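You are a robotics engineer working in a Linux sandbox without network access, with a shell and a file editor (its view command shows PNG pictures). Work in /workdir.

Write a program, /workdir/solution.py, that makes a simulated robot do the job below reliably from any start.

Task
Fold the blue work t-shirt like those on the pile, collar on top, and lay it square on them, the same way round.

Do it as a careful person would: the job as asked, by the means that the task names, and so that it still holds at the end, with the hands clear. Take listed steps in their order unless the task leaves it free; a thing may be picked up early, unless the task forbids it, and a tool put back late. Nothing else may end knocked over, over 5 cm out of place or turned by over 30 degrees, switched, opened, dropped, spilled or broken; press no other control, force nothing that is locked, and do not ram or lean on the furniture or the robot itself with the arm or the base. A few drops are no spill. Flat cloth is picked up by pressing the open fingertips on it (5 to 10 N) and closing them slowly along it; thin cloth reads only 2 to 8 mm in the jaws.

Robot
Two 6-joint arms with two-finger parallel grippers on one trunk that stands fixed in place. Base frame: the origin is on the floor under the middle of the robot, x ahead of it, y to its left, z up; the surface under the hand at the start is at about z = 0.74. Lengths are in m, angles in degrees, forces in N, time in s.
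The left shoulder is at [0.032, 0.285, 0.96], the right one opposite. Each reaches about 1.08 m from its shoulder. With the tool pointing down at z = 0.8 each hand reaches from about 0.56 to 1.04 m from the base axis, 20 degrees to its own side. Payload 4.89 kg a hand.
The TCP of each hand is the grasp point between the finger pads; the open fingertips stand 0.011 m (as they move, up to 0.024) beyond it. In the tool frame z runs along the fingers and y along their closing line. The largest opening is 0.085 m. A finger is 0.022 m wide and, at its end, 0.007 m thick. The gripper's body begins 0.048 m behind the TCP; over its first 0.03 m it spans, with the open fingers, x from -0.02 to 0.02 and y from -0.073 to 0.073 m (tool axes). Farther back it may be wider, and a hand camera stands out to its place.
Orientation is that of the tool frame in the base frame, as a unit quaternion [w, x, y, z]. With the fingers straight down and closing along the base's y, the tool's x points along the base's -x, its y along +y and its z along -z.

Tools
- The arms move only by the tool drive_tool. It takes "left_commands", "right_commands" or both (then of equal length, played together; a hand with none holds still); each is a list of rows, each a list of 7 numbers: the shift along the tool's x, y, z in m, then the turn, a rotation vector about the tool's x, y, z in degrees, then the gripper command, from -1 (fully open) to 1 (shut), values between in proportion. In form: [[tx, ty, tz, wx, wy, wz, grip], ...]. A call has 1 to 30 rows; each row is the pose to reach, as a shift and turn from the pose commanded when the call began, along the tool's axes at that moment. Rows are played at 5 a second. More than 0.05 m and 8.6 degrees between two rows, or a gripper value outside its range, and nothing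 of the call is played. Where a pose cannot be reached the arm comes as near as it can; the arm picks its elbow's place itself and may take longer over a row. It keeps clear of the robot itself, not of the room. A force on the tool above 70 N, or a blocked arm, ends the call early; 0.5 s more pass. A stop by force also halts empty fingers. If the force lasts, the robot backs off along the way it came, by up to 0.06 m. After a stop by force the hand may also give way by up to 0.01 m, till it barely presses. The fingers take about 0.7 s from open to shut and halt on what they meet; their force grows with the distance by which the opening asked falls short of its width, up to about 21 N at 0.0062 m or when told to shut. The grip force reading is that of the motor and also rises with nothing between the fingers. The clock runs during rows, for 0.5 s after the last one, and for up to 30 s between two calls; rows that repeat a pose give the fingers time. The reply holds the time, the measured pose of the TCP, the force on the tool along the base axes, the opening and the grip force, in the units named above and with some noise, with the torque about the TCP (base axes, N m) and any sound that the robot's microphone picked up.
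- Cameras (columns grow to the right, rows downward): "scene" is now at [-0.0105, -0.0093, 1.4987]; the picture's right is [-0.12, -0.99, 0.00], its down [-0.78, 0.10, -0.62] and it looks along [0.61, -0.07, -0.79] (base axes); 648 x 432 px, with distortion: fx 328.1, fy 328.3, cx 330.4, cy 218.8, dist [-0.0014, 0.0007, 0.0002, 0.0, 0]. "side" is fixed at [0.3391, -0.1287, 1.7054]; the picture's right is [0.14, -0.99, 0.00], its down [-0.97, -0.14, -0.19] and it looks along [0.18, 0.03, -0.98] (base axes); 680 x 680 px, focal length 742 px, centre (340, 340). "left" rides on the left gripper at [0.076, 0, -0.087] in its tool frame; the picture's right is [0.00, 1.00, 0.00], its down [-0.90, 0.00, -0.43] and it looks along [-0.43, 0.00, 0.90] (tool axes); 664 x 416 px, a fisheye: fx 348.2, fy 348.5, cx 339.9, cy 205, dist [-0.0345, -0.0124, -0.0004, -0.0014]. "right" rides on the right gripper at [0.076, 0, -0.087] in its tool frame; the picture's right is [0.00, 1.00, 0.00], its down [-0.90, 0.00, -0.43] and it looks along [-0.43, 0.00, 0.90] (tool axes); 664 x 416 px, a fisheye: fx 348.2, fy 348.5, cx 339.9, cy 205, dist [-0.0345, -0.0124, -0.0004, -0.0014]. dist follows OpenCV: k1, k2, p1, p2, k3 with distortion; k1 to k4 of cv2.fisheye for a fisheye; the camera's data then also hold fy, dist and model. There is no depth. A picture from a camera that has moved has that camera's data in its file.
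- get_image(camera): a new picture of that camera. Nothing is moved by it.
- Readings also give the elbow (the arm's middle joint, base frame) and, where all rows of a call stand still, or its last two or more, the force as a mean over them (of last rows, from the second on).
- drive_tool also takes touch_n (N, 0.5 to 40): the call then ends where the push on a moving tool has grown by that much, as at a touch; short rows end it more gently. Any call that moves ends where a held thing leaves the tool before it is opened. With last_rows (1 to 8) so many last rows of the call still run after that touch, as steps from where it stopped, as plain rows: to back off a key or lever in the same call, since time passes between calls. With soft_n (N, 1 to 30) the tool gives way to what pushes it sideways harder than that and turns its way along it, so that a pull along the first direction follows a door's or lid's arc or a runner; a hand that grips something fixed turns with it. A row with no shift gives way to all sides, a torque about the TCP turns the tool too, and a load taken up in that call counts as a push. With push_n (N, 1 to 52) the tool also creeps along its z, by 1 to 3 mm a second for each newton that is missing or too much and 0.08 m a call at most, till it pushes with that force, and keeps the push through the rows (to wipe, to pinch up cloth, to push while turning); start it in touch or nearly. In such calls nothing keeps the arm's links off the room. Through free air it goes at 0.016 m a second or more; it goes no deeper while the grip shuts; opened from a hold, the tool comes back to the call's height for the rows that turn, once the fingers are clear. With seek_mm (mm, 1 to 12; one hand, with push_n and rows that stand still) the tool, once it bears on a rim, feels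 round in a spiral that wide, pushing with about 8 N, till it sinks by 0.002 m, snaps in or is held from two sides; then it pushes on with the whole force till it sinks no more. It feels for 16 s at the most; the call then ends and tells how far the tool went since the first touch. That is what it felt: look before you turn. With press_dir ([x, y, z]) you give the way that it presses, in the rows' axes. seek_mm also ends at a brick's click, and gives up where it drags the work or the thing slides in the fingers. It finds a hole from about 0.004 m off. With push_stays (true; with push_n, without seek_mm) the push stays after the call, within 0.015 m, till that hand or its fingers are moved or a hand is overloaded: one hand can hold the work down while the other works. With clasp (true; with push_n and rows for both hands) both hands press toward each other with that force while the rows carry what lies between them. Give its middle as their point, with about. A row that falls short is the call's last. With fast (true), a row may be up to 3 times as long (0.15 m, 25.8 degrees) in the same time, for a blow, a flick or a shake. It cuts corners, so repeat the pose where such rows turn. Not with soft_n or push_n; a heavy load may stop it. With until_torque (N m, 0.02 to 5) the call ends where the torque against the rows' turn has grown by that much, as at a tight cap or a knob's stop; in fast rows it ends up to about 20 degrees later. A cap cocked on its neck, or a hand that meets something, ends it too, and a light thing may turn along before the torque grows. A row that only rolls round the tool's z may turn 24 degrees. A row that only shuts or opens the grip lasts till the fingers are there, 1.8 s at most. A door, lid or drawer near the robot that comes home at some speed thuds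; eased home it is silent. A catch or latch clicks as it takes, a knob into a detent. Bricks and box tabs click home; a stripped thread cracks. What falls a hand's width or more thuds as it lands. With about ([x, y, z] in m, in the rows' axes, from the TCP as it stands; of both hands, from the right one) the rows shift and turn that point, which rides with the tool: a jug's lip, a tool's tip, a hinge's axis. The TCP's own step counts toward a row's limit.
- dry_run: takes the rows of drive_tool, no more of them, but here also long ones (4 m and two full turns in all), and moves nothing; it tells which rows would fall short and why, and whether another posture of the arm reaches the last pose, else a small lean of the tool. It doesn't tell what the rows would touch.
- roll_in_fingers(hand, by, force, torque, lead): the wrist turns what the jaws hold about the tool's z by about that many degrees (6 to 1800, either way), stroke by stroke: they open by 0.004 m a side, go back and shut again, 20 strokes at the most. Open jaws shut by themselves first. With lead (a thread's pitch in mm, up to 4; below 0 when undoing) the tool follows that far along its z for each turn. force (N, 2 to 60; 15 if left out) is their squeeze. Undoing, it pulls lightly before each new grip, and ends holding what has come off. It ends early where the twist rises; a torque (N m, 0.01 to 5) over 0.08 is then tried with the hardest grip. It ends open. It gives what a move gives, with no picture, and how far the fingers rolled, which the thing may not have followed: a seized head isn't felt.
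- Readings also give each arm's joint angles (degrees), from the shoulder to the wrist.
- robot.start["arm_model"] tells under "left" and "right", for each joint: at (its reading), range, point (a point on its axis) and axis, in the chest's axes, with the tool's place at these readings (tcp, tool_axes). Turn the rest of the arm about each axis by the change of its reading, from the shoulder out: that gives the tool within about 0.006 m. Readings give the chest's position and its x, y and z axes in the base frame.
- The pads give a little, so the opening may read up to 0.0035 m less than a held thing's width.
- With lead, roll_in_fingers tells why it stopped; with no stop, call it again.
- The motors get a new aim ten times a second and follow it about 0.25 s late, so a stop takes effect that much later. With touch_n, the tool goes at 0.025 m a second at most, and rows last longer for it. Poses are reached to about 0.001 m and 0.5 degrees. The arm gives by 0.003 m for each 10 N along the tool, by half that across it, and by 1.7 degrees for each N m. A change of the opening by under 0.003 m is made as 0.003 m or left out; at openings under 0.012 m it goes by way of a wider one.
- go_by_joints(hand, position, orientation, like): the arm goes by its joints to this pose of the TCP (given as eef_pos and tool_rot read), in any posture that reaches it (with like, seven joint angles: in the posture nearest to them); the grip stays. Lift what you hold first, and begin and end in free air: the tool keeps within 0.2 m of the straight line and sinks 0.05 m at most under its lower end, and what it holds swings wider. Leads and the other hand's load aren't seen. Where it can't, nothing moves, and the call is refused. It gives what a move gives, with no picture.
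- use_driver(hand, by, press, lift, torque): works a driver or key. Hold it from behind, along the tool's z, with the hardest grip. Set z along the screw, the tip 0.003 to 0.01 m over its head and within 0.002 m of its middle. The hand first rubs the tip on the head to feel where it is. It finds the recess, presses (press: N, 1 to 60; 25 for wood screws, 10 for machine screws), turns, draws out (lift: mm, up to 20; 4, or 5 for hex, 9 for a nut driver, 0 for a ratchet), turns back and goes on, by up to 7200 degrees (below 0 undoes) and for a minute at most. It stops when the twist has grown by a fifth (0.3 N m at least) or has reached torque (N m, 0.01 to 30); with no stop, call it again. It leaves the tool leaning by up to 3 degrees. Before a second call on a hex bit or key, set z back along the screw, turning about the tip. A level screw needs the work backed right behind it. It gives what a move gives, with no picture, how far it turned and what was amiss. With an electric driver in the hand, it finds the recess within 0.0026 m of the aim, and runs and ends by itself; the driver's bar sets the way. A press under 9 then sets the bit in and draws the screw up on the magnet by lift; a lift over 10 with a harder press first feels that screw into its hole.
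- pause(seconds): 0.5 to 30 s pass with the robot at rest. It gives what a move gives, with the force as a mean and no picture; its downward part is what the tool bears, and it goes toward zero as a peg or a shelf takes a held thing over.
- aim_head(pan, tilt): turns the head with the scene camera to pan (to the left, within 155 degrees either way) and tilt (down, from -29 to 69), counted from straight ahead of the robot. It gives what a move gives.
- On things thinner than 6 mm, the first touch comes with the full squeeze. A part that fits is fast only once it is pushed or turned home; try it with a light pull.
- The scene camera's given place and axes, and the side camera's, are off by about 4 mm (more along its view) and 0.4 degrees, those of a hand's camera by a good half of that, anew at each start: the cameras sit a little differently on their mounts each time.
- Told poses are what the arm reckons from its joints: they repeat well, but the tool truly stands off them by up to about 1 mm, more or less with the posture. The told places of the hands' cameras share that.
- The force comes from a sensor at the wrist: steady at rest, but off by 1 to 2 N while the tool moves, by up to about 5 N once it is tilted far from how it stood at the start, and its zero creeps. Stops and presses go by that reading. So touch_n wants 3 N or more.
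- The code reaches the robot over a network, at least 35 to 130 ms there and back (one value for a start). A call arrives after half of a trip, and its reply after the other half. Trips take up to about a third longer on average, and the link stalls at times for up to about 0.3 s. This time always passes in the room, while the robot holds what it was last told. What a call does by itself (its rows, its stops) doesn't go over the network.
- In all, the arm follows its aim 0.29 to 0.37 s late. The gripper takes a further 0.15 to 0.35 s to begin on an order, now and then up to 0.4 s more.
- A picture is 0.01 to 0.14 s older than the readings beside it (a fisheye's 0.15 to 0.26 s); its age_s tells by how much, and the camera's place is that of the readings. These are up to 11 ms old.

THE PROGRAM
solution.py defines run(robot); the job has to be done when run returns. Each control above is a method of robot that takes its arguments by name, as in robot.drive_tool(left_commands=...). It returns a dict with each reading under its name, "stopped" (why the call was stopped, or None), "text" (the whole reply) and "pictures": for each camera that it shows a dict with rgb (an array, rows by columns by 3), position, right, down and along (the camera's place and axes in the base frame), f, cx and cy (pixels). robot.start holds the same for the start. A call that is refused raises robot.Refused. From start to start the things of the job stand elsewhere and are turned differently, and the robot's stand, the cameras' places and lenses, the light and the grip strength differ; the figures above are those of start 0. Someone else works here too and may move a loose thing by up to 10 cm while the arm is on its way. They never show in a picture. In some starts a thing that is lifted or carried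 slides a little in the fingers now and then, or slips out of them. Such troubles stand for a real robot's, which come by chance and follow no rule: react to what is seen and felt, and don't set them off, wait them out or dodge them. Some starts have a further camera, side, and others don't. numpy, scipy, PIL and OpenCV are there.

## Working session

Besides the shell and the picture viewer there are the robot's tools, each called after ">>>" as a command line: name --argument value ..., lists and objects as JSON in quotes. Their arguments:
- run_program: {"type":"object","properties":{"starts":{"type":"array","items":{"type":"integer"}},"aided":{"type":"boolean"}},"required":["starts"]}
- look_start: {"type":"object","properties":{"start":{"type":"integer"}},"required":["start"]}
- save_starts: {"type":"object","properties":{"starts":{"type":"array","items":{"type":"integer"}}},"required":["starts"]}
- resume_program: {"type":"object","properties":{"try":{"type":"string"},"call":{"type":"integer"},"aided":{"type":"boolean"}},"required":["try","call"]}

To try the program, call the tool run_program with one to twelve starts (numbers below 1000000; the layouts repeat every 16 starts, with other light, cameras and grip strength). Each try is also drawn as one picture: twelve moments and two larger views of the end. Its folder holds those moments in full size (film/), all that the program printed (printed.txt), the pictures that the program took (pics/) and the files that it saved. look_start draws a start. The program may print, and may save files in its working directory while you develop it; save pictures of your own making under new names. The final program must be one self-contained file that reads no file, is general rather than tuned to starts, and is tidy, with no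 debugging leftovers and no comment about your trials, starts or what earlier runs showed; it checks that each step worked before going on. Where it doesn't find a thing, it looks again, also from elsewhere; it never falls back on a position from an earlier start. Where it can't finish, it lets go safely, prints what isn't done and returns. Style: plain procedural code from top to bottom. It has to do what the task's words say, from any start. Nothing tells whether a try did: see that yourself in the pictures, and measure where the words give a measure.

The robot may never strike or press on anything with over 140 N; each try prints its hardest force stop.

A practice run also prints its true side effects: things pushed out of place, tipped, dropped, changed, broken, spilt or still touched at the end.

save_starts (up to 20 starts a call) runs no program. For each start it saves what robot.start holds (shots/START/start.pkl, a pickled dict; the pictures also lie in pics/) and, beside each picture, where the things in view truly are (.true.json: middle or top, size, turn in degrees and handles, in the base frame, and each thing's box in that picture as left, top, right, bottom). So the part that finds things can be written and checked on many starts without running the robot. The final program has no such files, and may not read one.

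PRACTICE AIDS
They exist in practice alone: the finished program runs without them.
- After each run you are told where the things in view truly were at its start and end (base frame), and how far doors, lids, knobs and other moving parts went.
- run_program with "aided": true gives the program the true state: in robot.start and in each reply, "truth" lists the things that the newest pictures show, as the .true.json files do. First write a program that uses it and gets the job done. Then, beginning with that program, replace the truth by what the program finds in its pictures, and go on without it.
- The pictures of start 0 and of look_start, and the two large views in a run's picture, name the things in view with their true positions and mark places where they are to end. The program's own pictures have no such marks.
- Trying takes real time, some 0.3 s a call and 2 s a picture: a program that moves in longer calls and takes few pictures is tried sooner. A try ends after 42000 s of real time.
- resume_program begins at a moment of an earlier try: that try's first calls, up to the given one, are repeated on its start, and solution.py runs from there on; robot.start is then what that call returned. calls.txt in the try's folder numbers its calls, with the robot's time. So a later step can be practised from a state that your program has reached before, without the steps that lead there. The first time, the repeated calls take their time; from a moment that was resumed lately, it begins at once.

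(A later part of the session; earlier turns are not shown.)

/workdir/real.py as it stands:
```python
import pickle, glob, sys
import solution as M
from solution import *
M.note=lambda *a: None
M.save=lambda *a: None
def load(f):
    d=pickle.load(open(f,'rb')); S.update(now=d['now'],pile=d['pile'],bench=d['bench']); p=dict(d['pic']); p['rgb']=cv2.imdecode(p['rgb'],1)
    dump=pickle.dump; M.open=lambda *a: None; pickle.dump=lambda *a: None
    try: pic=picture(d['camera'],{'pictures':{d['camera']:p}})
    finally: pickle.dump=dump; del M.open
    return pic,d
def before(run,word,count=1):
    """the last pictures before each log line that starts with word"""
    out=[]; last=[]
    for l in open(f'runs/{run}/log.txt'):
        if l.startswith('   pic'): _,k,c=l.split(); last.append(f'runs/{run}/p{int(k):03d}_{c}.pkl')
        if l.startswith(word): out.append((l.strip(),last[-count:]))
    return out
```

>>> run_program --starts '[64,65,66,67,68,70,71,73,74,75,76,79]' --aided true

```text
start 64: the program ran to its end; ended at 539 s after 320 calls; force stops 0; side effects: none; picture: runs/034_start64/film.png
truly, at the start (base frame, m): blue work t-shirt middle [0.54, -0.075, 0.781], its own corners (two of the hem, then the upper outer ends) [[0.399, -0.052, 0.742], [0.538, -0.057, 0.741], [0.467, -0.164, 0.743], [0.46, -0.007, 0.741]], the middle of its top edge [0.68, -0.062, 0.749], 13% lying open; folded blue work t-shirt middle [0.542, -0.512, 0.769], turned -89.0 degrees
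truly, at the end (base frame, m): blue work t-shirt middle [0.521, -0.51, 0.791], its own corners (two of the hem, then the upper outer ends) [[0.674, -0.407, 0.783], [0.645, -0.627, 0.784], [0.587, -0.466, 0.784], [0.624, -0.55, 0.802]], the middle of its top edge [0.71, -0.493, 0.781], 31% lying open; folded blue work t-shirt middle [0.544, -0.51, 0.769], turned -88.0 degrees; folded blue work t-shirt middle [0.561, -0.511, 0.749], turned -91.0 degrees
The shirt lies folded on the pile.

start 65: the program ran to its end; ended at 523 s after 315 calls; force stops 0; side effects: none; picture: runs/034_start65/film.png
truly, at the start (base frame, m): blue work t-shirt middle [0.53, 0.131, 0.781], its own corners (two of the hem, then the upper outer ends) [[0.387, 0.139, 0.742], [0.525, 0.149, 0.741], [0.466, 0.035, 0.743], [0.443, 0.19, 0.741]], the middle of its top edge [0.667, 0.158, 0.749], 13% lying open; folded blue work t-shirt middle [0.465, -0.241, 0.769], turned -71.0 degrees; folded blue work t-shirt middle [0.476, -0.235, 0.749], turned -74.0 degrees
truly, at the end (base frame, m): blue work t-shirt middle [0.449, -0.251, 0.793], its own corners (two of the hem, then the upper outer ends) [[0.557, -0.127, 0.781], [0.611, -0.299, 0.784], [0.475, -0.201, 0.786], [0.557, -0.287, 0.81]], the middle of its top edge [0.62, -0.175, 0.781], 28% lying open; folded blue work t-shirt middle [0.47, -0.238, 0.769], turned -70.0 degrees; folded blue work t-shirt middle [0.481, -0.241, 0.749], turned -72.0 degrees
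Trouble: the collar does not lie open on top
Not done: the shirt does not lie neatly folded on the pile.

start 66: the program ran to its end; ended at 316 s after 193 calls; force stops 0; side effects: none; picture: runs/034_start66/film.png
truly, at the start (base frame, m): blue work t-shirt middle [0.553, 0.115, 0.781], its own corners (two of the hem, then the upper outer ends) [[0.413, 0.092, 0.742], [0.545, 0.132, 0.741], [0.512, 0.008, 0.743], [0.456, 0.154, 0.741]], the middle of its top edge [0.682, 0.172, 0.749], 13% lying open; folded blue work t-shirt middle [0.532, -0.461, 0.769], turned -87.0 degrees
truly, at the end (base frame, m): blue work t-shirt middle [0.512, -0.459, 0.792], its own corners (two of the hem, then the upper outer ends) [[0.654, -0.36, 0.782], [0.64, -0.522, 0.791], [0.575, -0.418, 0.784], [0.591, -0.498, 0.802]], the middle of its top edge [0.695, -0.433, 0.781], 29% lying open; folded blue work t-shirt middle [0.535, -0.457, 0.769], turned -86.0 degrees; folded blue work t-shirt middle [0.55, -0.454, 0.749], turned -88.0 degrees
The shirt lies folded on the pile.

start 67: the program ran to its end; ended at 268 s after 167 calls; force stops 0; side effects: none; picture: runs/034_start67/film.png
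truly, at the start (base frame, m): blue work t-shirt middle [0.806, 0.199, 0.781], its own corners (two of the hem, then the upper outer ends) [[0.672, 0.247, 0.742], [0.807, 0.218, 0.741], [0.718, 0.125, 0.743], [0.74, 0.28, 0.741]], the middle of its top edge [0.946, 0.186, 0.749], 13% lying open; folded blue work t-shirt middle [0.772, -0.385, 0.769], turned -92.0 degrees; folded blue work t-shirt middle [0.789, -0.384, 0.749], turned -95.0 degrees
truly, at the end (base frame, m): blue work t-shirt middle [0.765, -0.401, 0.792], its own corners (two of the hem, then the upper outer ends) [[0.92, -0.322, 0.783], [0.915, -0.478, 0.787], [0.83, -0.372, 0.784], [0.861, -0.414, 0.793]], the middle of its top edge [0.942, -0.4, 0.781], 28% lying open
The shirt lies folded on the pile.

start 68: the program ran to its end; ended at 266 s after 169 calls; force stops 0; side effects: none; picture: runs/034_start68/film.png
truly, at the start (base frame, m): blue work t-shirt middle [0.699, 0.151, 0.781], its own corners (two of the hem, then the upper outer ends) [[0.567, 0.204, 0.742], [0.701, 0.17, 0.741], [0.608, 0.08, 0.743], [0.635, 0.235, 0.741]], the middle of its top edge [0.839, 0.133, 0.749], 13% lying open
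truly, at the end (base frame, m): blue work t-shirt middle [0.831, -0.411, 0.791], its own corners (two of the hem, then the upper outer ends) [[0.949, -0.286, 0.781], [0.999, -0.444, 0.791], [0.887, -0.355, 0.784], [0.93, -0.428, 0.799]], the middle of its top edge [1.009, -0.357, 0.781], 30% lying open
The shirt lies folded on the pile.

start 70: the program ran to its end; ended at 425 s after 241 calls; force stops 0; side effects: none; picture: runs/034_start70/film.png
truly, at the start (base frame, m): blue work t-shirt middle [0.563, 0.177, 0.781], its own corners (two of the hem, then the upper outer ends) [[0.423, 0.207, 0.742], [0.561, 0.195, 0.741], [0.485, 0.092, 0.743], [0.486, 0.249, 0.741]], the middle of its top edge [0.703, 0.182, 0.749], 13% lying open; folded blue work t-shirt middle [0.538, -0.295, 0.769], turned -103.0 degrees; folded blue work t-shirt middle [0.553, -0.291, 0.749], turned -105.0 degrees
truly, at the end (base frame, m): blue work t-shirt middle [0.699, 0.242, 0.785], its own corners (two of the hem, then the upper outer ends) [[0.63, 0.228, 0.842], [0.642, 0.249, 0.741], [0.743, 0.358, 0.752], [0.673, 0.195, 0.77]], the middle of its top edge [0.67, 0.152, 0.742], 11% lying open; folded blue work t-shirt middle [0.538, -0.295, 0.769], turned -103.0 degrees; folded blue work t-shirt middle [0.553, -0.291, 0.749], turned -105.0 degrees
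Trouble: the shirt could not be opened up
Not done: the shirt does not lie neatly folded on the pile.

start 71: the program ran to its end; ended at 307 s after 184 calls; force stops 0; side effects: none; picture: runs/034_start71/film.png
truly, at the start (base frame, m): blue work t-shirt middle [0.563, -0.425, 0.781], its own corners (two of the hem, then the upper outer ends) [[0.421, -0.411, 0.742], [0.559, -0.407, 0.741], [0.495, -0.518, 0.743], [0.478, -0.362, 0.741]], the middle of its top edge [0.701, -0.404, 0.749], 13% lying open; folded blue work t-shirt middle [0.562, -0.878, 0.769], turned -107.0 degrees; folded blue work t-shirt middle [0.576, -0.87, 0.749], turned -110.0 degrees
truly, at the end (base frame, m): blue work t-shirt middle [0.532, -0.854, 0.792], its own corners (two of the hem, then the upper outer ends) [[0.685, -0.807, 0.784], [0.623, -0.997, 0.789], [0.603, -0.883, 0.792], [0.624, -0.851, 0.786]], the middle of its top edge [0.705, -0.905, 0.781], 30% lying open
The shirt lies folded on the pile.

start 73: the program ran to its end; ended at 316 s after 190 calls; force stops 0; side effects: none; picture: runs/034_start73/film.png
truly, at the start (base frame, m): blue work t-shirt middle [0.567, -0.054, 0.781], its own corners (two of the hem, then the upper outer ends) [[0.425, -0.042, 0.742], [0.563, -0.036, 0.741], [0.501, -0.148, 0.743], [0.482, 0.007, 0.741]], the middle of its top edge [0.706, -0.03, 0.749], 13% lying open; folded blue work t-shirt middle [0.607, -0.564, 0.769], turned -104.0 degrees; folded blue work t-shirt middle [0.622, -0.558, 0.749], turned -107.0 degrees
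truly, at the end (base frame, m): blue work t-shirt middle [0.592, -0.55, 0.792], its own corners (two of the hem, then the upper outer ends) [[0.756, -0.492, 0.781], [0.709, -0.658, 0.783], [0.681, -0.527, 0.792], [0.682, -0.603, 0.804]], the middle of its top edge [0.768, -0.578, 0.781], 29% lying open; folded blue work t-shirt middle [0.612, -0.56, 0.769], turned -101.0 degrees; folded blue work t-shirt middle [0.629, -0.558, 0.749], turned -103.0 degrees
The shirt lies folded on the pile.

start 74: the program ran to its end; ended at 498 s after 301 calls; force stops 0; side effects: none; picture: runs/034_start74/film.png
truly, at the start (base frame, m): blue work t-shirt middle [0.629, 0.141, 0.781], its own corners (two of the hem, then the upper outer ends) [[0.488, 0.122, 0.742], [0.622, 0.158, 0.741], [0.585, 0.035, 0.743], [0.533, 0.182, 0.741]], the middle of its top edge [0.759, 0.194, 0.749], 13% lying open; folded blue work t-shirt middle [0.64, -0.262, 0.769], turned -100.0 degrees; folded blue work t-shirt middle [0.655, -0.261, 0.749], turned -103.0 degrees
truly, at the end (base frame, m): blue work t-shirt middle [0.614, -0.255, 0.792], its own corners (two of the hem, then the upper outer ends) [[0.771, -0.234, 0.784], [0.725, -0.36, 0.784], [0.705, -0.232, 0.784], [0.669, -0.315, 0.808]], the middle of its top edge [0.792, -0.286, 0.781], 28% lying open; folded blue work t-shirt middle [0.64, -0.262, 0.769], turned -100.0 degrees; folded blue work t-shirt middle [0.655, -0.261, 0.749], turned -103.0 degrees
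Trouble: the shirt does not lie square on the pile
Not done: the shirt does not lie neatly folded on the pile.

start 75: the program ran to its end; ended at 287 s after 178 calls; force stops 0; side effects: none; picture: runs/034_start75/film.png
truly, at the start (base frame, m): blue work t-shirt middle [0.591, 0.018, 0.781], its own corners (two of the hem, then the upper outer ends) [[0.451, -0.006, 0.742], [0.583, 0.035, 0.741], [0.551, -0.09, 0.743], [0.493, 0.056, 0.741]], the middle of its top edge [0.72, 0.076, 0.749], 13% lying open; folded blue work t-shirt middle [0.626, -0.464, 0.769], turned -73.0 degrees; folded blue work t-shirt middle [0.638, -0.456, 0.749], turned -75.0 degrees
truly, at the end (base frame, m): blue work t-shirt middle [0.613, -0.486, 0.792], its own corners (two of the hem, then the upper outer ends) [[0.71, -0.383, 0.787], [0.789, -0.571, 0.79], [0.677, -0.464, 0.786], [0.715, -0.492, 0.79]], the middle of its top edge [0.784, -0.43, 0.781], 30% lying open; folded blue work t-shirt middle [0.629, -0.46, 0.769], turned -71.0 degrees; folded blue work t-shirt middle [0.642, -0.46, 0.749], turned -74.0 degrees
The shirt lies folded on the pile.

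start 76: the program ran to its end; ended at 348 s after 201 calls; force stops 0; side effects: none; picture: runs/034_start76/film.png
truly, at the start (base frame, m): blue work t-shirt middle [0.705, 0.064, 0.781], its own corners (two of the hem, then the upper outer ends) [[0.566, 0.029, 0.742], [0.695, 0.079, 0.741], [0.672, -0.047, 0.743], [0.604, 0.094, 0.741]], the middle of its top edge [0.829, 0.13, 0.749], 13% lying open
truly, at the end (base frame, m): blue work t-shirt middle [0.731, -0.477, 0.791], its own corners (two of the hem, then the upper outer ends) [[0.848, -0.328, 0.781], [0.897, -0.514, 0.781], [0.807, -0.449, 0.784], [0.806, -0.478, 0.801]], the middle of its top edge [0.903, -0.416, 0.781], 30% lying open; folded blue work t-shirt middle [0.751, -0.476, 0.769], turned -74.0 degrees
Trouble: the shirt does not lie square on the pile
Not done: the shirt does not lie neatly folded on the pile.

start 79: the program ran to its end; ended at 432 s after 272 calls; force stops 0; side effects: none; picture: runs/034_start79/film.png
truly, at the start (base frame, m): blue work t-shirt middle [0.524, 0.122, 0.781], its own corners (two of the hem, then the upper outer ends) [[0.39, 0.17, 0.742], [0.525, 0.141, 0.741], [0.436, 0.048, 0.743], [0.458, 0.203, 0.741]], the middle of its top edge [0.664, 0.109, 0.749], 13% lying open; folded blue work t-shirt middle [0.574, -0.375, 0.769], turned -77.0 degrees; folded blue work t-shirt middle [0.587, -0.362, 0.749], turned -80.0 degrees
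truly, at the end (base frame, m): blue work t-shirt middle [0.557, -0.378, 0.792], its own corners (two of the hem, then the upper outer ends) [[0.678, -0.303, 0.781], [0.694, -0.426, 0.783], [0.631, -0.319, 0.799], [0.657, -0.404, 0.799]], the middle of its top edge [0.735, -0.332, 0.781], 29% lying open; folded blue work t-shirt middle [0.574, -0.375, 0.769], turned -77.0 degrees; folded blue work t-shirt middle [0.587, -0.362, 0.749], turned -80.0 degrees
Trouble: the shoulders are not in sight
The shirt lies folded on the pile.
```

```bash
cd /workdir && cp -r dev old/dev034 && cat outl.py && export OMP_NUM_THREADS=1 OPENBLAS_NUM_THREADS=1 && python3 outl.py 034 "top view" -1 64 68 75 65 66 67 73 71 74 76 79
```

```text
# outl.py RUN WORD IDX STARTS : outline of the stacked shirt in the true pile frame
import sys
from real import *
run,word,idx=sys.argv[1],sys.argv[2],int(sys.argv[3]); ims=[]
for k in sys.argv[4:]:
    b=before(f'{run}_start{k}',word)
    if not b: continue
    pic,d=load(b[idx][1][0])
    (c,y)=d['piletruth'][0]; mine=S['pile'].copy(); S['pile']=np.array([c[0],c[1],y])
    steps=np.arange(-0.24,0.24,0.001)
    places,cloth,seen,tone=on_top(pic,steps,steps,PILE_TOP+0.008)
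    m=blobs(cloth,5000)[0]
    rows_=[j for j in range(len(steps)) if m[:,j].sum()>200]
    L=np.array([steps[m[:,j]].max() for j in rows_]); R=np.array([steps[m[:,j]].min() for j in rows_])
    cols=[i for i in range(len(steps)) if m[i].sum()>250]
    F=np.array([steps[m[i]].min() for i in cols]); T=np.array([steps[m[i]].max() for i in cols])
    mid,ax,ln,wd=box_of(places[m])
    f=lambda a:np.round(1000*np.array(a)).astype(int).tolist()
    t=d['truth']; a=heading(y); loc=lambda p:f([(np.array(p[:2])-c[:2])@leftward(a),(np.array(p[:2])-c[:2])@a])
    print(k,'L',f([np.interp(s,steps[rows_],L) for s in (-.15,-.08,0,.06,.11)]),'R',f([np.interp(s,steps[rows_],R) for s in (-.15,-.08,0,.06,.11)]),'ext',f([L.max(),R.min(),F.min(),T.max()]),'out',f([L.max()-np.median(L),np.median(R)-R.min(),np.median(F)-F.min(),T.max()-np.median(T)]),'box',f([ln,wd]),round(wrap(bearing(ax)-90,180),1),'fill %.2f'%(m.sum()*1e-6/ln/wd),'mine',loc(mine),round(mine[2]-y,1))
    print('     ',sorted([loc(p) for p in t['corners']],key=lambda p:(p[1]>0,p[0])),'neck',loc(t['neck']),'H',*[loc(p) for p in t['own_corners'][:2]])
    u,v,ok=project(pic,level(placed(places,S['pile']),PILE_TOP+0.008))
    im=cv2.remap(pic['rgb'][...,::-1].copy(),u.astype('f4'),v.astype('f4'),cv2.INTER_LINEAR)
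    im=(255*np.clip(im/np.percentile(im,97),0,1)**0.7).astype('u1').transpose(1,0,2)[::-1,::-1].copy()
    cv2.rectangle(im,(240-143,240-186),(240+143,240+186),(0,255,255),1); cv2.putText(im,k,(5,25),0,0.8,(0,0,255),2); ims.append(im[15:-15,40:-40])
C=4
while len(ims)%C: ims.append(ims[0]*0)
cv2.imwrite('v/m0.png',np.vstack([np.hstack(ims[i:i+C]) for i in range(0,len(ims),C)]))
64 L [134, 139, 150, 155, 150] R [-143, -147, -153, -149, -133] ext [159, -154, -204, 176] out [15, 7, 6, 18] box [380, 313] -0.4 fill 0.87 mine [-1, 1] 0.2
      [[-141, -180], [123, -183], [-129, 139], [161, 137]] neck [11, 167] H [97, 134] [-121, 97]
68 L [127, 129, 136, 141, 141] R [-138, -143, -149, -153, -145] ext [145, -153, -184, 185] out [13, 7, 1, 13] box [369, 298] 0.0 fill 0.90 mine [-2, 5] 0.3
      [[-130, -168], [127, -167], [-147, 163], [118, 168]] neck [-17, 179] H [70, 146] [-97, 140]
75 L [128, 126, 135, 141, 134] R [-153, -153, -158, -159, -154] ext [143, -167, -203, 166] out [13, 13, 3, 18] box [367, 309] -2.1 fill 0.88 mine [-5, 2] -0.8
      [[-144, -180], [108, -195], [-82, 177], [128, 132]] neck [-22, 155] H [47, 101] [-157, 114]
65 L [123, 123, 129, 134, 134] R [-139, -137, -135, -131, -132] ext [135, -140, -201, 167] out [7, 5, 4, 18] box [360, 274] -3.1 fill 0.92 mine [-5, 2] 0.4
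      [[-136, -178], [117, -190], [-108, 145], [130, 135]] neck [8, 161] H [74, 119] [-106, 111]
66 L [134, 141, 145, 151, 142] R [-133, -135, -140, -143, -140] ext [151, -145, -195, 182] out [9, 7, 2, 23] box [373, 297] -4.0 fill 0.89 mine [-1, 5] 0.3
      [[-136, -172], [123, -184], [-132, 150], [144, 142]] neck [12, 162] H [88, 126] [-72, 100]
67 L [122, 119, 126, 134, 134] R [-158, -155, -157, -157, -153] ext [138, -162, -190, 176] out [15, 6, 2, 18] box [365, 298] -0.5 fill 0.90 mine [-8, 3] 0.3
      [[-155, -168], [106, -177], [-147, 156], [131, 145]] neck [-13, 164] H [65, 142] [-90, 139]
73 L [129, 139, 154, 154, 142] R [-132, -135, -136, -135, -142] ext [165, -143, -192, 171] out [22, 8, 2, 16] box [361, 309] -0.8 fill 0.86 mine [0, 6] -0.1
      [[-128, -170], [120, -193], [-115, 151], [154, 128]] neck [11, 157] H [94, 129] [-79, 114]
71 L [144, 149, 158, 156, 150] R [-136, -136, -138, -141, -131] ext [161, -142, -203, 165] out [11, 6, 2, 17] box [367, 303] -3.4 fill 0.89 mine [0, 2] -0.1
      [[-126, -190], [130, -196], [-122, 137], [143, 134]] neck [9, 151] H [96, 104] [-104, 102]
74 L [140, 139, 146, 149, 142] R [-131, -129, -132, -138, -135] ext [150, -140, -197, 166] out [8, 9, 3, 21] box [359, 290] -2.3 fill 0.91 mine [-3, 4] -0.3
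      [[-129, -181], [139, -185], [-128, 135], [137, 138]] neck [3, 154] H [50, 124] [-82, 101]
76 L [134, 143, 157, 154, 142] R [-138, -135, -135, -134, -134] ext [166, -141, -197, 183] out [22, 7, 3, 26] box [376, 304] -1.8 fill 0.86 mine [-2, 5] 0.5
      [[-136, -168], [128, -187], [-125, 153], [153, 138]] neck [18, 162] H [118, 133] [-75, 131]
79 L [135, 136, 144, 148, 137] R [-130, -135, -137, -146, -145] ext [149, -146, -196, 175] out [11, 10, 4, 20] box [371, 295] 0.0 fill 0.88 mine [-4, 0] -0.9
      [[-117, -178], [130, -177], [-138, 147], [141, 151]] neck [6, 167] H [47, 118] [-77, 105]
```

View /workdir/v/m0.png

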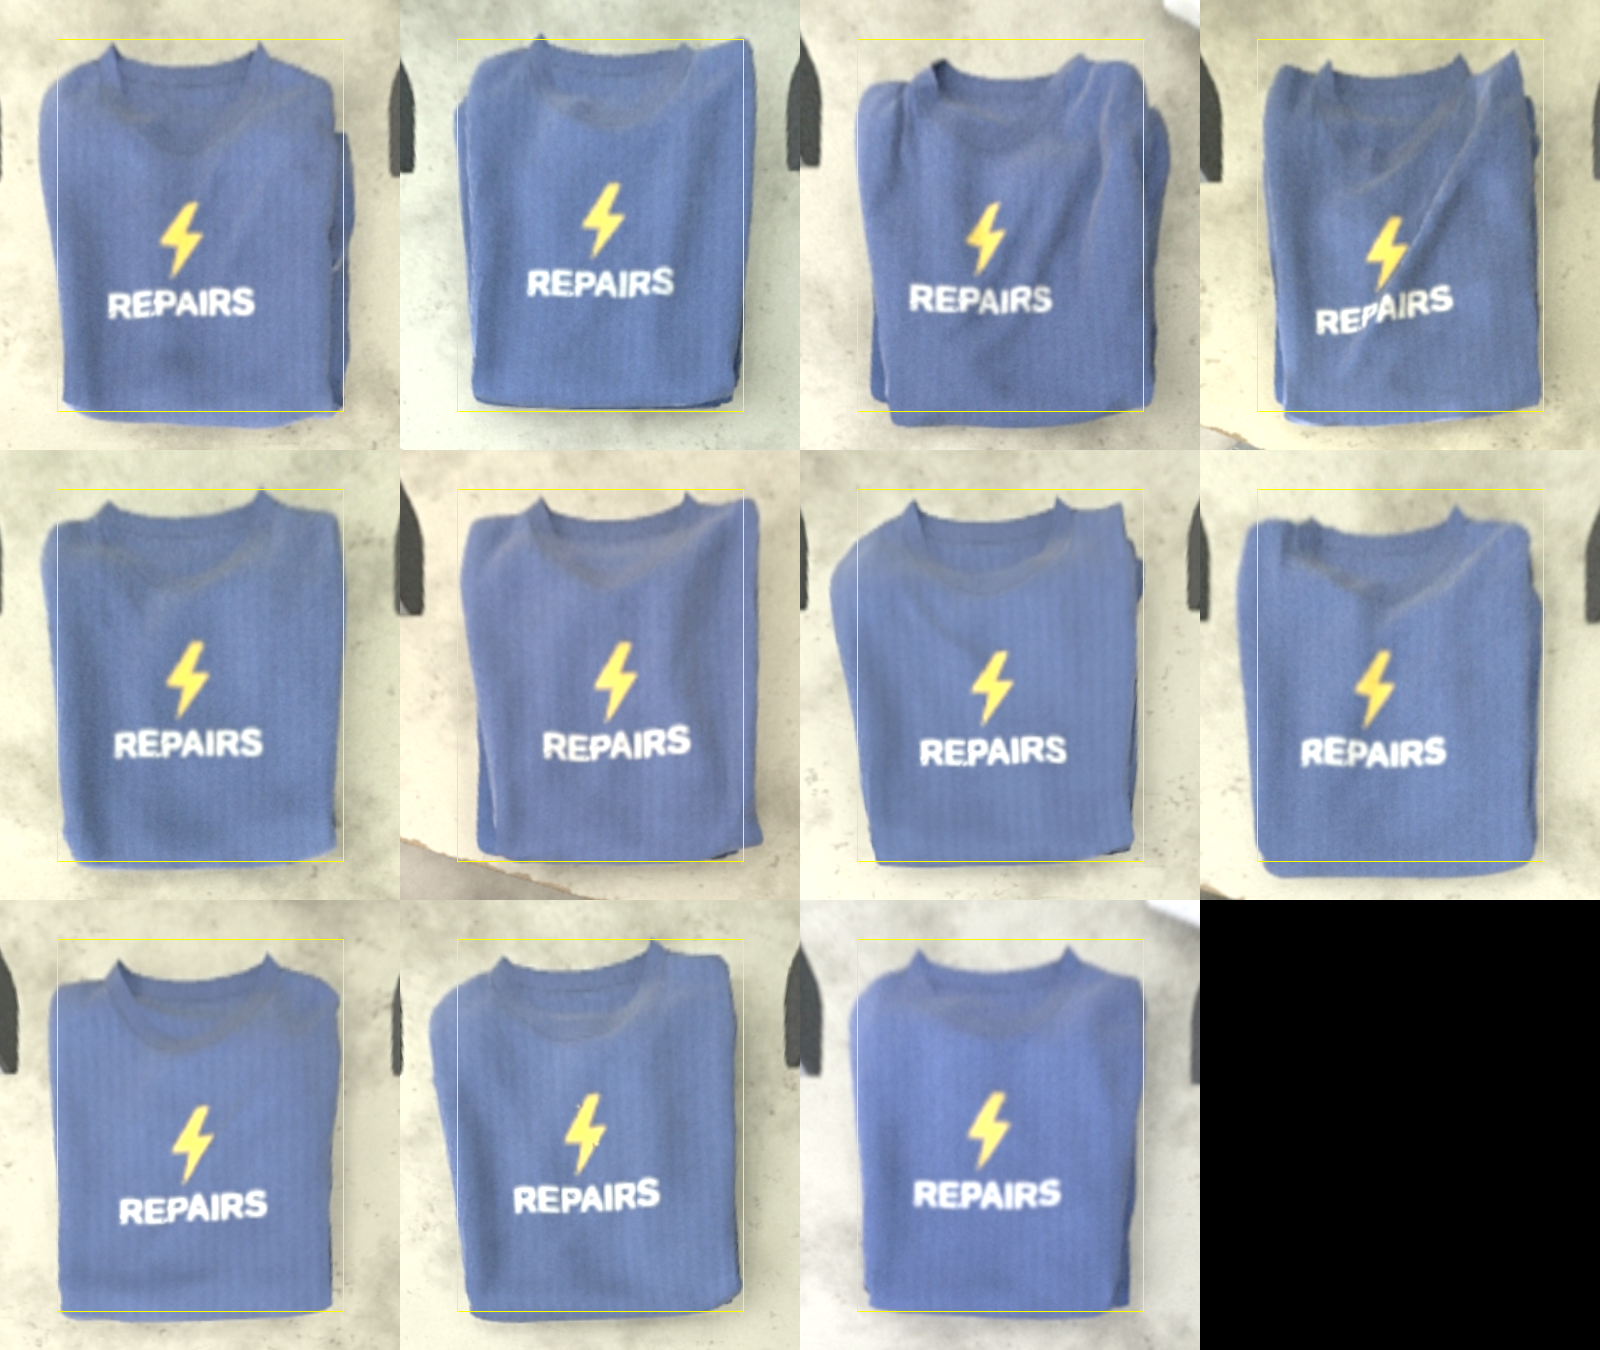

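```bash
cd /workdir && cat story.py | head -40; python3 story.py 034 64 65 70 74 79 | cut -c1-200
```

```text
import sys,re
run=sys.argv[1]
for r in sys.argv[2:]:
    print('==',r); t=0; out=[]; w=(1,1)
    for l in open(f'runs/{run}_start{r}/log.txt'):
        if l.startswith('t='):
            t=float(l[2:].split()[0]); n=[float(x) for x in re.findall(r'w=([-\d.e]+)',l)]
            for k in (0,1):
                if 0.0012<w[k]<0.02 and n[k]<=0.0012: out.append(f'{t:.0f} LOST-{"lr"[k]}')
                if w[k]>0.02 and n[k]<=0.0012: out.append(f'{t:.0f} MISS-{"lr"[k]}')
            w=n
        elif l.startswith('hanging'): out.append(f'{t:.0f} hang '+'/'.join(l.split()[1::2]))
        elif l.startswith('hem?'): out.append('hem? '+' '.join(l.split()[1:4]))
        elif l.startswith('side'): out.append(f'{t:.0f} SIDE'+l[l.index('faults')+6:].rsplit(' ',1)[0])
        elif l.startswith(('TROUBLE','no shoulder','no grasp')): out.append(f'{t:.0f} '+l.strip()[:60])
        elif l.startswith('   >>') and 'as much as was asked' not in l: out.append(f'{t:.0f} '+l.strip()[:90])
    print(' | '.join(out))
== 64
20 hang 0.744/0.0 | 39 hang 0.188/0.709 | 60 hang 0.62/0.446 | hem? 0.338 0.013 0.069 | 80 hang 0.484/0.686 | hem? 0.382 0.044 0.1 | 102 hang 0.656/0.503 | 123 hang 0.412/0.676 | 145 hang 0.372/0.646 
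== 65
20 hang 0.712/0.0 | 38 hang 0.396/0.694 | 62 hang 0.528/0.582 | hem? 0.342 0.002 0.013 | 93 hang 0.672/0.0 | 111 hang 0.404/0.686 | 132 hang 0.512/0.673 | hem? 0.346 0.002 0.015 | 164 hang 0.784/0.0 |
== 70
23 hang 0.728/0.0 | 39 >> stopped in row 1 (right hand): the held thing left the tool; the commanded pose is now  | 41 LOST-r | 50 hang 0.616/0.0 | 75 hang 0.464/0.664 | hem? 0.406 0.042 0.128 | 98 ha
== 74
21 hang 0.564/0.0 | 41 hang 0.416/0.642 | 64 hang 0.612/0.453 | hem? 0.343 0.004 0.018 | 96 hang 0.772/0.0 | 114 hang 0.424/0.751 | 134 hang 0.508/0.621 | hem? 0.399 0.002 0.019 | 155 hang 0.696/0.406
== 79
21 hang 0.68/0.0 | 40 hang 0.436/0.694 | 61 hang 0.52/0.598 | hem? 0.456 0.005 0.024 | 82 hang 0.604/0.47 | hem? 0.501 0.015 0.084 | 107 hang 0.532/0.651 | 121 SIDE [0.0, -0.008, 0.098, 0.042, 0.32] f
```

```bash
cd /workdir && python3 story.py 034 64 65 70 74 79 66 67 68 71 73 75 76
```

```text
== 64
20 hang 0.744/0.0 | 39 hang 0.188/0.709 | 60 hang 0.62/0.446 | hem? 0.338 0.013 0.069 | 80 hang 0.484/0.686 | hem? 0.382 0.044 0.1 | 102 hang 0.656/0.503 | 123 hang 0.412/0.676 | 145 hang 0.372/0.646 | 166 hang 0.656/0.449 | hem? 0.449 0.014 0.073 | 186 hang 0.412/0.658 | 208 hang 0.372/0.729 | 228 hang 0.7/0.447 | 250 hang 0.58/0.611 | 267 SIDE [1.439, -4.783, 0.671, 0.798, 3.04] face False | 279 hang 0.824/0.0 | 298 hang 0.428/0.822 | 319 hang 0.668/0.524 | 325 no shoulder [0.47, 0.079] [0.533, 0.025] | 340 hang 0.508/0.714 | hem? 0.455 0.003 0.011 | 362 hang 0.636/0.465 | 385 hang 0.516/0.615 | 399 SIDE [0.708, -0.135, 0.191, -0.193, 1.04] face True | 411 hang 0.456/0.662 | 421 SIDE [0.565, -0.098, 0.198, 0.088, 1.0] face False
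== 65
20 hang 0.712/0.0 | 38 hang 0.396/0.694 | 62 hang 0.528/0.582 | hem? 0.342 0.002 0.013 | 93 hang 0.672/0.0 | 111 hang 0.404/0.686 | 132 hang 0.512/0.673 | hem? 0.346 0.002 0.015 | 164 hang 0.784/0.0 | 182 hang 0.376/0.721 | 206 hang 0.532/0.618 | hem? 0.422 0.028 0.057 | 228 hang 0.424/0.729 | 250 hang 0.48/0.672 | hem? 0.35 0.012 0.028 | 280 hang 0.688/0.0 | 298 hang 0.352/0.668 | 320 hang 0.492/0.623 | hem? 0.42 0.008 0.026 | 340 hang 0.704/0.478 | 365 hang 0.512/0.636 | 380 SIDE [0.988, 0.043, 0.163, -0.086, 0.92] face True | 391 hang 0.444/0.649 | 401 SIDE [0.333, 0.264, 0.342, 0.023, 1.0] face False | 509 TROUBLE the collar does not lie open on top
== 70
23 hang 0.728/0.0 | 39 >> stopped in row 1 (right hand): the held thing left the tool; the commanded pose is now  | 41 LOST-r | 50 hang 0.616/0.0 | 75 hang 0.464/0.664 | hem? 0.406 0.042 0.128 | 98 hang 0.516/0.647 | 121 hang 0.496/0.705 | hem? 0.448 0.013 0.041 | 141 hang 0.596/0.444 | hem? 0.481 0.015 0.07 | 163 hang 0.496/0.61 | 179 SIDE [0.0, -1.019, 0.314, 0.64, 2.92] face False | 191 hang 0.5/0.65 | 203 SIDE [0.0, -1.706, 0.639, 0.084, 0.72] face True | 219 hang 0.456/0.604 | 230 SIDE [0.0, -0.946, 0.797, 0.685, 2.44] face False | 244 hang 0.504/0.636 | 257 SIDE [0.263, -2.123, 1.299, -0.177, 1.04] face True | 273 hang 0.48/0.566 | 288 SIDE [0.0, -1.916, 1.647, 0.036, 3.04] face False | 302 hang 0.504/0.562 | 313 SIDE [0.0, -2.621, 1.487, -0.098, 1.52] face True | 326 hang 0.732/0.0 | 345 hang 0.412/0.738 | 367 hang 0.604/0.487 | 390 hang 0.48/0.701 | hem? 0.427 0.002 0.012 | 404 TROUBLE the shirt could not be opened up
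== 74
21 hang 0.564/0.0 | 41 hang 0.416/0.642 | 64 hang 0.612/0.453 | hem? 0.343 0.004 0.018 | 96 hang 0.772/0.0 | 114 hang 0.424/0.751 | 134 hang 0.508/0.621 | hem? 0.399 0.002 0.019 | 155 hang 0.696/0.406 | hem? 0.31 0.019 0.05 | 179 hang 0.484/0.613 | 194 SIDE [0.739, -2.462, 0.775, 0.377, 2.12] face False | 205 hang 0.864/0.0 | 224 hang 0.416/0.836 | 248 hang 0.636/0.54 | 271 hang 0.508/0.722 | hem? 0.374 0.001 0.012 | 293 hang 0.636/0.465 | hem? 0.425 0.009 0.071 | 316 hang 0.512/0.626 | 331 SIDE [1.131, -0.511, 0.494, 0.031, 0.32] face True | 344 hang 0.532/0.644 | 356 SIDE [0.0, 0.016, 0.19, 0.474, 1.08] face False | 369 hang 0.508/0.675 | 380 SIDE [0.0, 0.014, 0.337, 0.021, 0.24] face True | 392 hang 0.46/0.663 | 402 SIDE [0.0, 0.32, 0.328, -0.095, 0.16] face False | 496 TROUBLE the shirt does not lie square on the pile
== 79
21 hang 0.68/0.0 | 40 hang 0.436/0.694 | 61 hang 0.52/0.598 | hem? 0.456 0.005 0.024 | 82 hang 0.604/0.47 | hem? 0.501 0.015 0.084 | 107 hang 0.532/0.651 | 121 SIDE [0.0, -0.008, 0.098, 0.042, 0.32] face True | 132 hang 0.452/0.658 | 143 SIDE [0.188, 0.033, 0.176, 0.025, 0.56] face False | 196 TROUBLE the shoulders are not in sight | 217 hang 0.508/0.0 | 235 hang 0.284/0.471 | 255 hang 0.632/0.332 | hem? 0.402 0.002 0.029 | 277 hang 0.644/0.461 | hem? 0.471 0.008 0.085 | 300 hang 0.508/0.631 | 314 SIDE [0.462, 0.154, 0.087, 0.184, 0.84] face True | 326 hang 0.448/0.657 | 336 SIDE [0.492, -0.049, 0.385, -0.082, 0.32] face False
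== 66
21 hang 0.66/0.0 | 40 hang 0.256/0.703 | 62 hang 0.616/0.534 | 84 hang 0.38/0.803 | 104 hang 0.516/0.634 | hem? 0.458 0.003 0.011 | 125 hang 0.612/0.461 | 148 hang 0.496/0.612 | 162 SIDE [0.0, -0.315, 0.081, 0.391, 1.08] face False | 174 hang 0.532/0.65 | 186 SIDE [0.0, -0.392, 0.343, 0.359, 1.16] face True | 197 hang 0.452/0.661 | 207 SIDE [0.0, 0.101, 0.224, -0.087, 0.4] face False
== 67
27 hang 0.708/0.0 | 45 hang 0.372/0.698 | 66 hang 0.592/0.533 | hem? 0.457 0.004 0.014 | 86 hang 0.608/0.468 | 110 hang 0.488/0.658 | 125 SIDE [0.604, -0.161, 0.185, -0.322, 0.6] face True | 138 hang 0.436/0.662 | 148 SIDE [0.563, 0.103, 0.234, -0.111, 0.36] face False | 178 no grasp {'right': (array([ 0.62387296, -0.1473033 ]), array
== 68
16 >> stopped in row 13 (right hand): the held thing left the tool; the commanded pose is now | 19 LOST-r | 34 hang 0.612/0.0 | 54 hang 0.404/0.715 | 74 hang 0.516/0.664 | hem? 0.462 0.002 0.01 | 94 hang 0.608/0.468 | 118 hang 0.516/0.64 | 134 SIDE [0.583, 0.149, 0.091, 0.084, 0.64] face True | 146 hang 0.472/0.658 | 156 SIDE [0.0, 0.106, 0.205, 0.116, 0.68] face False
== 71
19 >> stopped in row 14 (right hand): the held thing left the tool; the commanded pose is now | 22 LOST-r | 39 hang 0.44/0.0 | 57 hang 0.348/0.399 | 77 hang 0.324/0.508 | 99 hang 0.704/0.433 | hem? 0.326 0.012 0.061 | 121 hang 0.444/0.614 | 135 SIDE [0.566, -0.707, 0.258, 0.639, 1.88] face False | 147 hang 0.532/0.644 | 158 SIDE [0.0, -0.534, 0.239, 0.235, 0.96] face True | 171 hang 0.464/0.664 | 181 SIDE [0.535, 0.255, 0.433, 0.023, 0.36] face False | 297 >> stopped in row 3 (right hand): the held thing left the tool; the commanded pose is now 
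== 73
23 hang 0.72/0.0 | 42 hang 0.456/0.725 | 64 hang 0.504/0.604 | hem? 0.463 0.007 0.025 | 86 hang 0.612/0.476 | 110 hang 0.5/0.633 | 124 SIDE [0.756, -1.22, 0.542, -0.22, 0.28] face True | 138 hang 0.516/0.612 | 150 SIDE [0.0, -0.59, 0.166, 0.328, 1.24] face False | 162 hang 0.524/0.654 | 174 SIDE [0.0, -0.007, 0.166, 0.045, 0.56] face True | 185 hang 0.452/0.646 | 196 SIDE [0.0, 0.114, 0.314, -0.031, 0.12] face False | 307 >> stopped in row 3 (right hand): the held thing left the tool; the commanded pose is now 
== 75
21 hang 0.58/0.0 | 39 hang 0.296/0.568 | 60 hang 0.6/0.341 | hem? 0.464 0.004 0.023 | 82 hang 0.656/0.456 | hem? 0.46 0.014 0.087 | 105 hang 0.536/0.613 | 119 SIDE [0.0, -0.324, 0.111, 0.408, 1.68] face False | 131 hang 0.516/0.675 | 143 SIDE [0.0, -0.744, 0.384, 0.238, 0.92] face True | 155 hang 0.432/0.659 | 165 SIDE [0.0, 0.194, 0.381, 0.265, 0.96] face False
== 76
23 hang 0.644/0.0 | 43 hang 0.272/0.686 | 65 hang 0.676/0.537 | 90 hang 0.4/0.795 | 112 hang 0.496/0.709 | hem? 0.46 0.002 0.01 | 136 hang 0.628/0.48 | 160 hang 0.552/0.615 | 175 SIDE [0.0, -0.365, 0.063, 0.234, 1.32] face False | 188 hang 0.52/0.66 | 200 SIDE [0.0, -0.065, 0.316, 0.068, 0.32] face True | 213 hang 0.456/0.652 | 224 SIDE [0.036, 0.213, 0.243, -0.043, 0.24] face False | 333 TROUBLE the shirt does not lie square on the pile
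```

```bash
cd /workdir && cat seq.py tv.py real.py; ls runs/034_start65 | grep "^d" | tr '\n' ' '
```

```text
import sys,glob,cv2,numpy as np
d='runs/'+sys.argv[1]; C=int(sys.argv[2]); ims=[]
for n in sys.argv[3:]:
    f=glob.glob(f'{d}/d{int(n):03d}*')[0]; im=cv2.imread(f)
    if 'side' in f:
        c=ndc=None
        b=im.astype(float); m=(b[...,0]>1.25*b[...,1]+5)&(b[...,0]>1.3*b[...,2])
        im=im
    im=(255*(im/255.)**0.6).astype('u1'); W=1800//C; im=cv2.resize(im,(W,W*416//664),interpolation=cv2.INTER_AREA)
    cv2.putText(im,f.split('/')[-1][:-4],(5,20),0,0.6,(0,0,255),1); ims.append(im)
while len(ims)%C: ims.append(ims[0]*0)
cv2.imwrite('v/m0.png',np.vstack([np.hstack(ims[i:i+C]) for i in range(0,len(ims),C)]))
import sys,glob,cv2,numpy as np
# tv.py COLS RUN:K:N,N,... ; crops top views round the shirt
C=int(sys.argv[1]); ims=[]
for a in sys.argv[2:]:
    run,k,ns=a.split(':')
    for n in ns.split(','):
        f=glob.glob(f'runs/{run}_start{k}/d{int(n):03d}*')[0]; im=cv2.imread(f)
        m=(im[...,0]<10)&(im[...,2]>250)
        ys,xs=np.nonzero(m); cy,cx=(ys.min()+ys.max())//2,(xs.min()+xs.max())//2
        im=cv2.copyMakeBorder(im,200,200,200,200,0)[cy+200-150:cy+200+150,cx+200-170:cx+200+170]
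        im=(255*(im/255.)**0.6).astype('u1'); W=1800//C; im=cv2.resize(im,(W,W*300//340),interpolation=cv2.INTER_CUBIC)
        cv2.putText(im,k+' '+f.split('/')[-1][:-4],(5,20),0,0.6,(0,0,255),2); ims.append(im)
while len(ims)%C: ims.append(ims[0]*0)
cv2.imwrite('v/m0.png',np.vstack([np.hstack(ims[i:i+C]) for i in range(0,len(ims),C)]))
import pickle, glob, sys
import solution as M
from solution import *
M.note=lambda *a: None
M.save=lambda *a: None
def load(f):
    d=pickle.load(open(f,'rb')); S.update(now=d['now'],pile=d['pile'],bench=d['bench']); p=dict(d['pic']); p['rgb']=cv2.imdecode(p['rgb'],1)
    dump=pickle.dump; M.open=lambda *a: None; pickle.dump=lambda *a: None
    try: pic=picture(d['camera'],{'pictures':{d['camera']:p}})
    finally: pickle.dump=dump; del M.open
    return pic,d
def before(run,word,count=1):
    """the last pictures before each log line that starts with word"""
    out=[]; last=[]
    for l in open(f'runs/{run}/log.txt'):
        if l.startswith('   pic'): _,k,c=l.split(); last.append(f'runs/{run}/p{int(k):03d}_{c}.pkl')
        if l.startswith(word): out.append((l.strip(),last[-count:]))
    return out
d001_tip.png d002_hem.png d003_tip.png d004_hem.png d005_tip.png d006_tip.png d007_tip.png d008_hem.png d009_tip.png d010_tip.png d011_collar.png d012_front.png d013_flat.png d014_left_pulled.png d015_right_pulled.png d016_pulled.png d017_rolled.png d018_strip.png d019_left_look.png d020_right_look.png d021_left_hem.png d022_right_hem.png d023_pile.png d024_left_fold.png d025_right_fold.png d026_head_hang.png d027_side_hang.png d028_head_down.png d029_side_down.png d030_pile.png d031_collar.png d032_head_end.png d033_side_end.png 
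```

```bash
cd /workdir && for k in 65 74; do grep -v "truth\|  pic" runs/034_start$k/log.txt | grep -A7 "^hem? 0.3[45]" | cut -c1-190; done; python3 tv.py 4 034:65:2,4,8,10 034:74:2,4,5,6 034:64:2,4,7,10
```

```text
hem? 0.342 0.002 0.013 [0.019, -1.0] right True
t=71.4 n=1 real=66 | l [0.899 0.61  0.909] F[0.0, 0.1, 0.1] w=0.0446 | r [0.897 0.037 0.906] F[-0.4, 0.7, -0.1] w=0.0457
t=73.7 n=8 real=2 | l [0.484 0.508 0.882] F[0.4, 0.3, 0.0] w=0.0446 | r [0.49  0.12  0.884] F[0.3, -0.4, -0.5] w=0.0457
target left [0.483, 0.511] [0.707, -0.707] 0.06 ->
target right [0.491, 0.119] [0.707, 0.707] 0.06 -> [0.48, 0.115] [0.745, 0.667]
t=76.4 n=8 real=2 | l [0.421 0.62  1.05 ] F[0.0, -0.5, -0.1] w=0.0446 | r [ 0.422 -0.4    1.049] F[-0.1, 0.7, -0.5] w=0.0457
t=79.8 n=6 real=1 | l [0.658 0.323 1.042] F[0.4, 0.2, 0.3] w=0.085 | r [ 0.42 -0.4   1.05] F[-0.3, -0.4, -0.3] w=0.0457
tips [(-122, 8), (-128, -1), (-114, 8), (-101, 4), (-92, 4), (134, 74), (-31, 23), (127, 13), (-23, 14), (-11, 13), (119, 6), (-3, 17), (112, 7), (100, 5), (7, 8), (17, 16), (93, 6), (84, 8)
--
hem? 0.346 0.002 0.015 [-0.153, -0.988] right True
t=141.6 n=1 real=97 | l [0.883 0.682 0.905] F[-0.2, 0.5, -0.1] w=0.0446 | r [0.884 0.025 0.905] F[0.0, 0.4, -0.2] w=0.0454
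t=144.9 n=8 real=2 | l [0.549 0.57  0.881] F[0.2, 0.0, 0.0] w=0.0446 | r [0.489 0.18  0.88 ] F[-0.2, 0.0, -0.3] w=0.0454
target left [0.549, 0.571] [0.707, -0.707] 0.06 ->
target right [0.488, 0.179] [0.707, 0.707] 0.06 -> [0.478, 0.174] [0.8, 0.599]
t=147.6 n=9 real=2 | l [0.421 0.621 1.05 ] F[-0.2, 0.3, -0.5] w=0.0446 | r [ 0.419 -0.399  1.051] F[0.1, 0.2, -0.2] w=0.0454
t=151.0 n=6 real=1 | l [0.665 0.368 1.039] F[-0.3, -0.4, -0.2] w=0.085 | r [ 0.42 -0.4   1.05] F[0.0, -0.1, 0.3] w=0.0454
tips [(-128, 8), (-66, 69), (-64, 77), (-116, 7), (-96, 3), (-66, 22), (117, 80), (-65, 6), (-60, 3), (131, 5), (127, 5), (123, 6), (111, 6), (7, 22), (105, 5), (-7, 2), (98, 4), (90, 4), (2
--
hem? 0.35 0.012 0.028 [-0.198, -0.98] right True
t=258.4 n=1 real=44 | l [0.851 0.683 0.899] F[-0.3, -0.1, 0.4] w=0.0454 | r [0.851 0.017 0.896] F[0.1, 0.4, -0.6] w=0.0454
t=261.6 n=8 real=15 | l [0.561 0.591 0.882] F[-0.5, 0.0, 0.1] w=0.0454 | r [0.482 0.201 0.88 ] F[0.7, -0.2, 0.2] w=0.0454
target left [0.56, 0.591] [0.707, -0.707] 0.06 ->
target right [0.481, 0.199] [0.707, 0.707] 0.06 -> [0.475, 0.191] [0.745, 0.667]
t=265.2 n=9 real=2 | l [0.42  0.621 1.05 ] F[-0.2, -0.2, 0.1] w=0.0454 | r [ 0.422 -0.399  1.053] F[0.3, 0.4, -0.3] w=0.0454
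t=268.4 n=5 real=1 | l [0.637 0.39  1.041] F[-0.5, 0.1, 0.3] w=0.0853 | r [ 0.42  -0.401  1.05 ] F[0.6, 0.4, -0.2] w=0.0454
tips [(-132, 3), (-126, 3), (-115, 4), (-70, 42), (-100, 4), (-92, 3), (-65, 18), (-76, 6), (-69, 14), (117, 79), (-70, 5), (-62, -7), (142, 6), (135, 5), (125, 5), (72, 54), (-9, 10), (3, 2
hem? 0.343 0.004 0.018 [0.214, -0.977] right True
t=73.2 n=1 real=42 | l [0.983 0.51  0.929] F[-0.1, 0.7, 0.1] w=0.0447 | r [0.982 0.066 0.928] F[1.2, -2.2, 1.5] w=0.0447
t=75.8 n=9 real=19 | l [0.48  0.467 0.881] F[1.3, 0.2, -0.1] w=0.0443 | r [0.565 0.084 0.882] F[0.0, -0.1, 0.0] w=0.0447
target left [0.48, 0.469] [0.707, -0.707] 0.06 ->
target right [0.565, 0.085] [0.707, 0.707] 0.06 -> [0.568, 0.08] [0.594, 0.804]
t=79.3 n=8 real=2 | l [0.421 0.62  1.051] F[0.2, 1.0, 0.1] w=0.0443 | r [ 0.421 -0.4    1.051] F[0.0, 0.1, -0.1] w=0.0447
t=82.7 n=7 real=1 | l [0.698 0.329 1.04 ] F[0.5, 1.4, -0.2] w=0.0853 | r [ 0.42 -0.4   1.05] F[0.2, -0.5, -0.1] w=0.0447
tips [(-132, 82), (-124, 4), (-119, 3), (-111, 3), (-106, 4), (-98, 3), (-92, 3), (145, 48), (141, 14), (131, 18), (-29, 14), (78, 59), (111, 20), (120, 9), (-22, 7), (-7, 20), (1, 17), (11,
```

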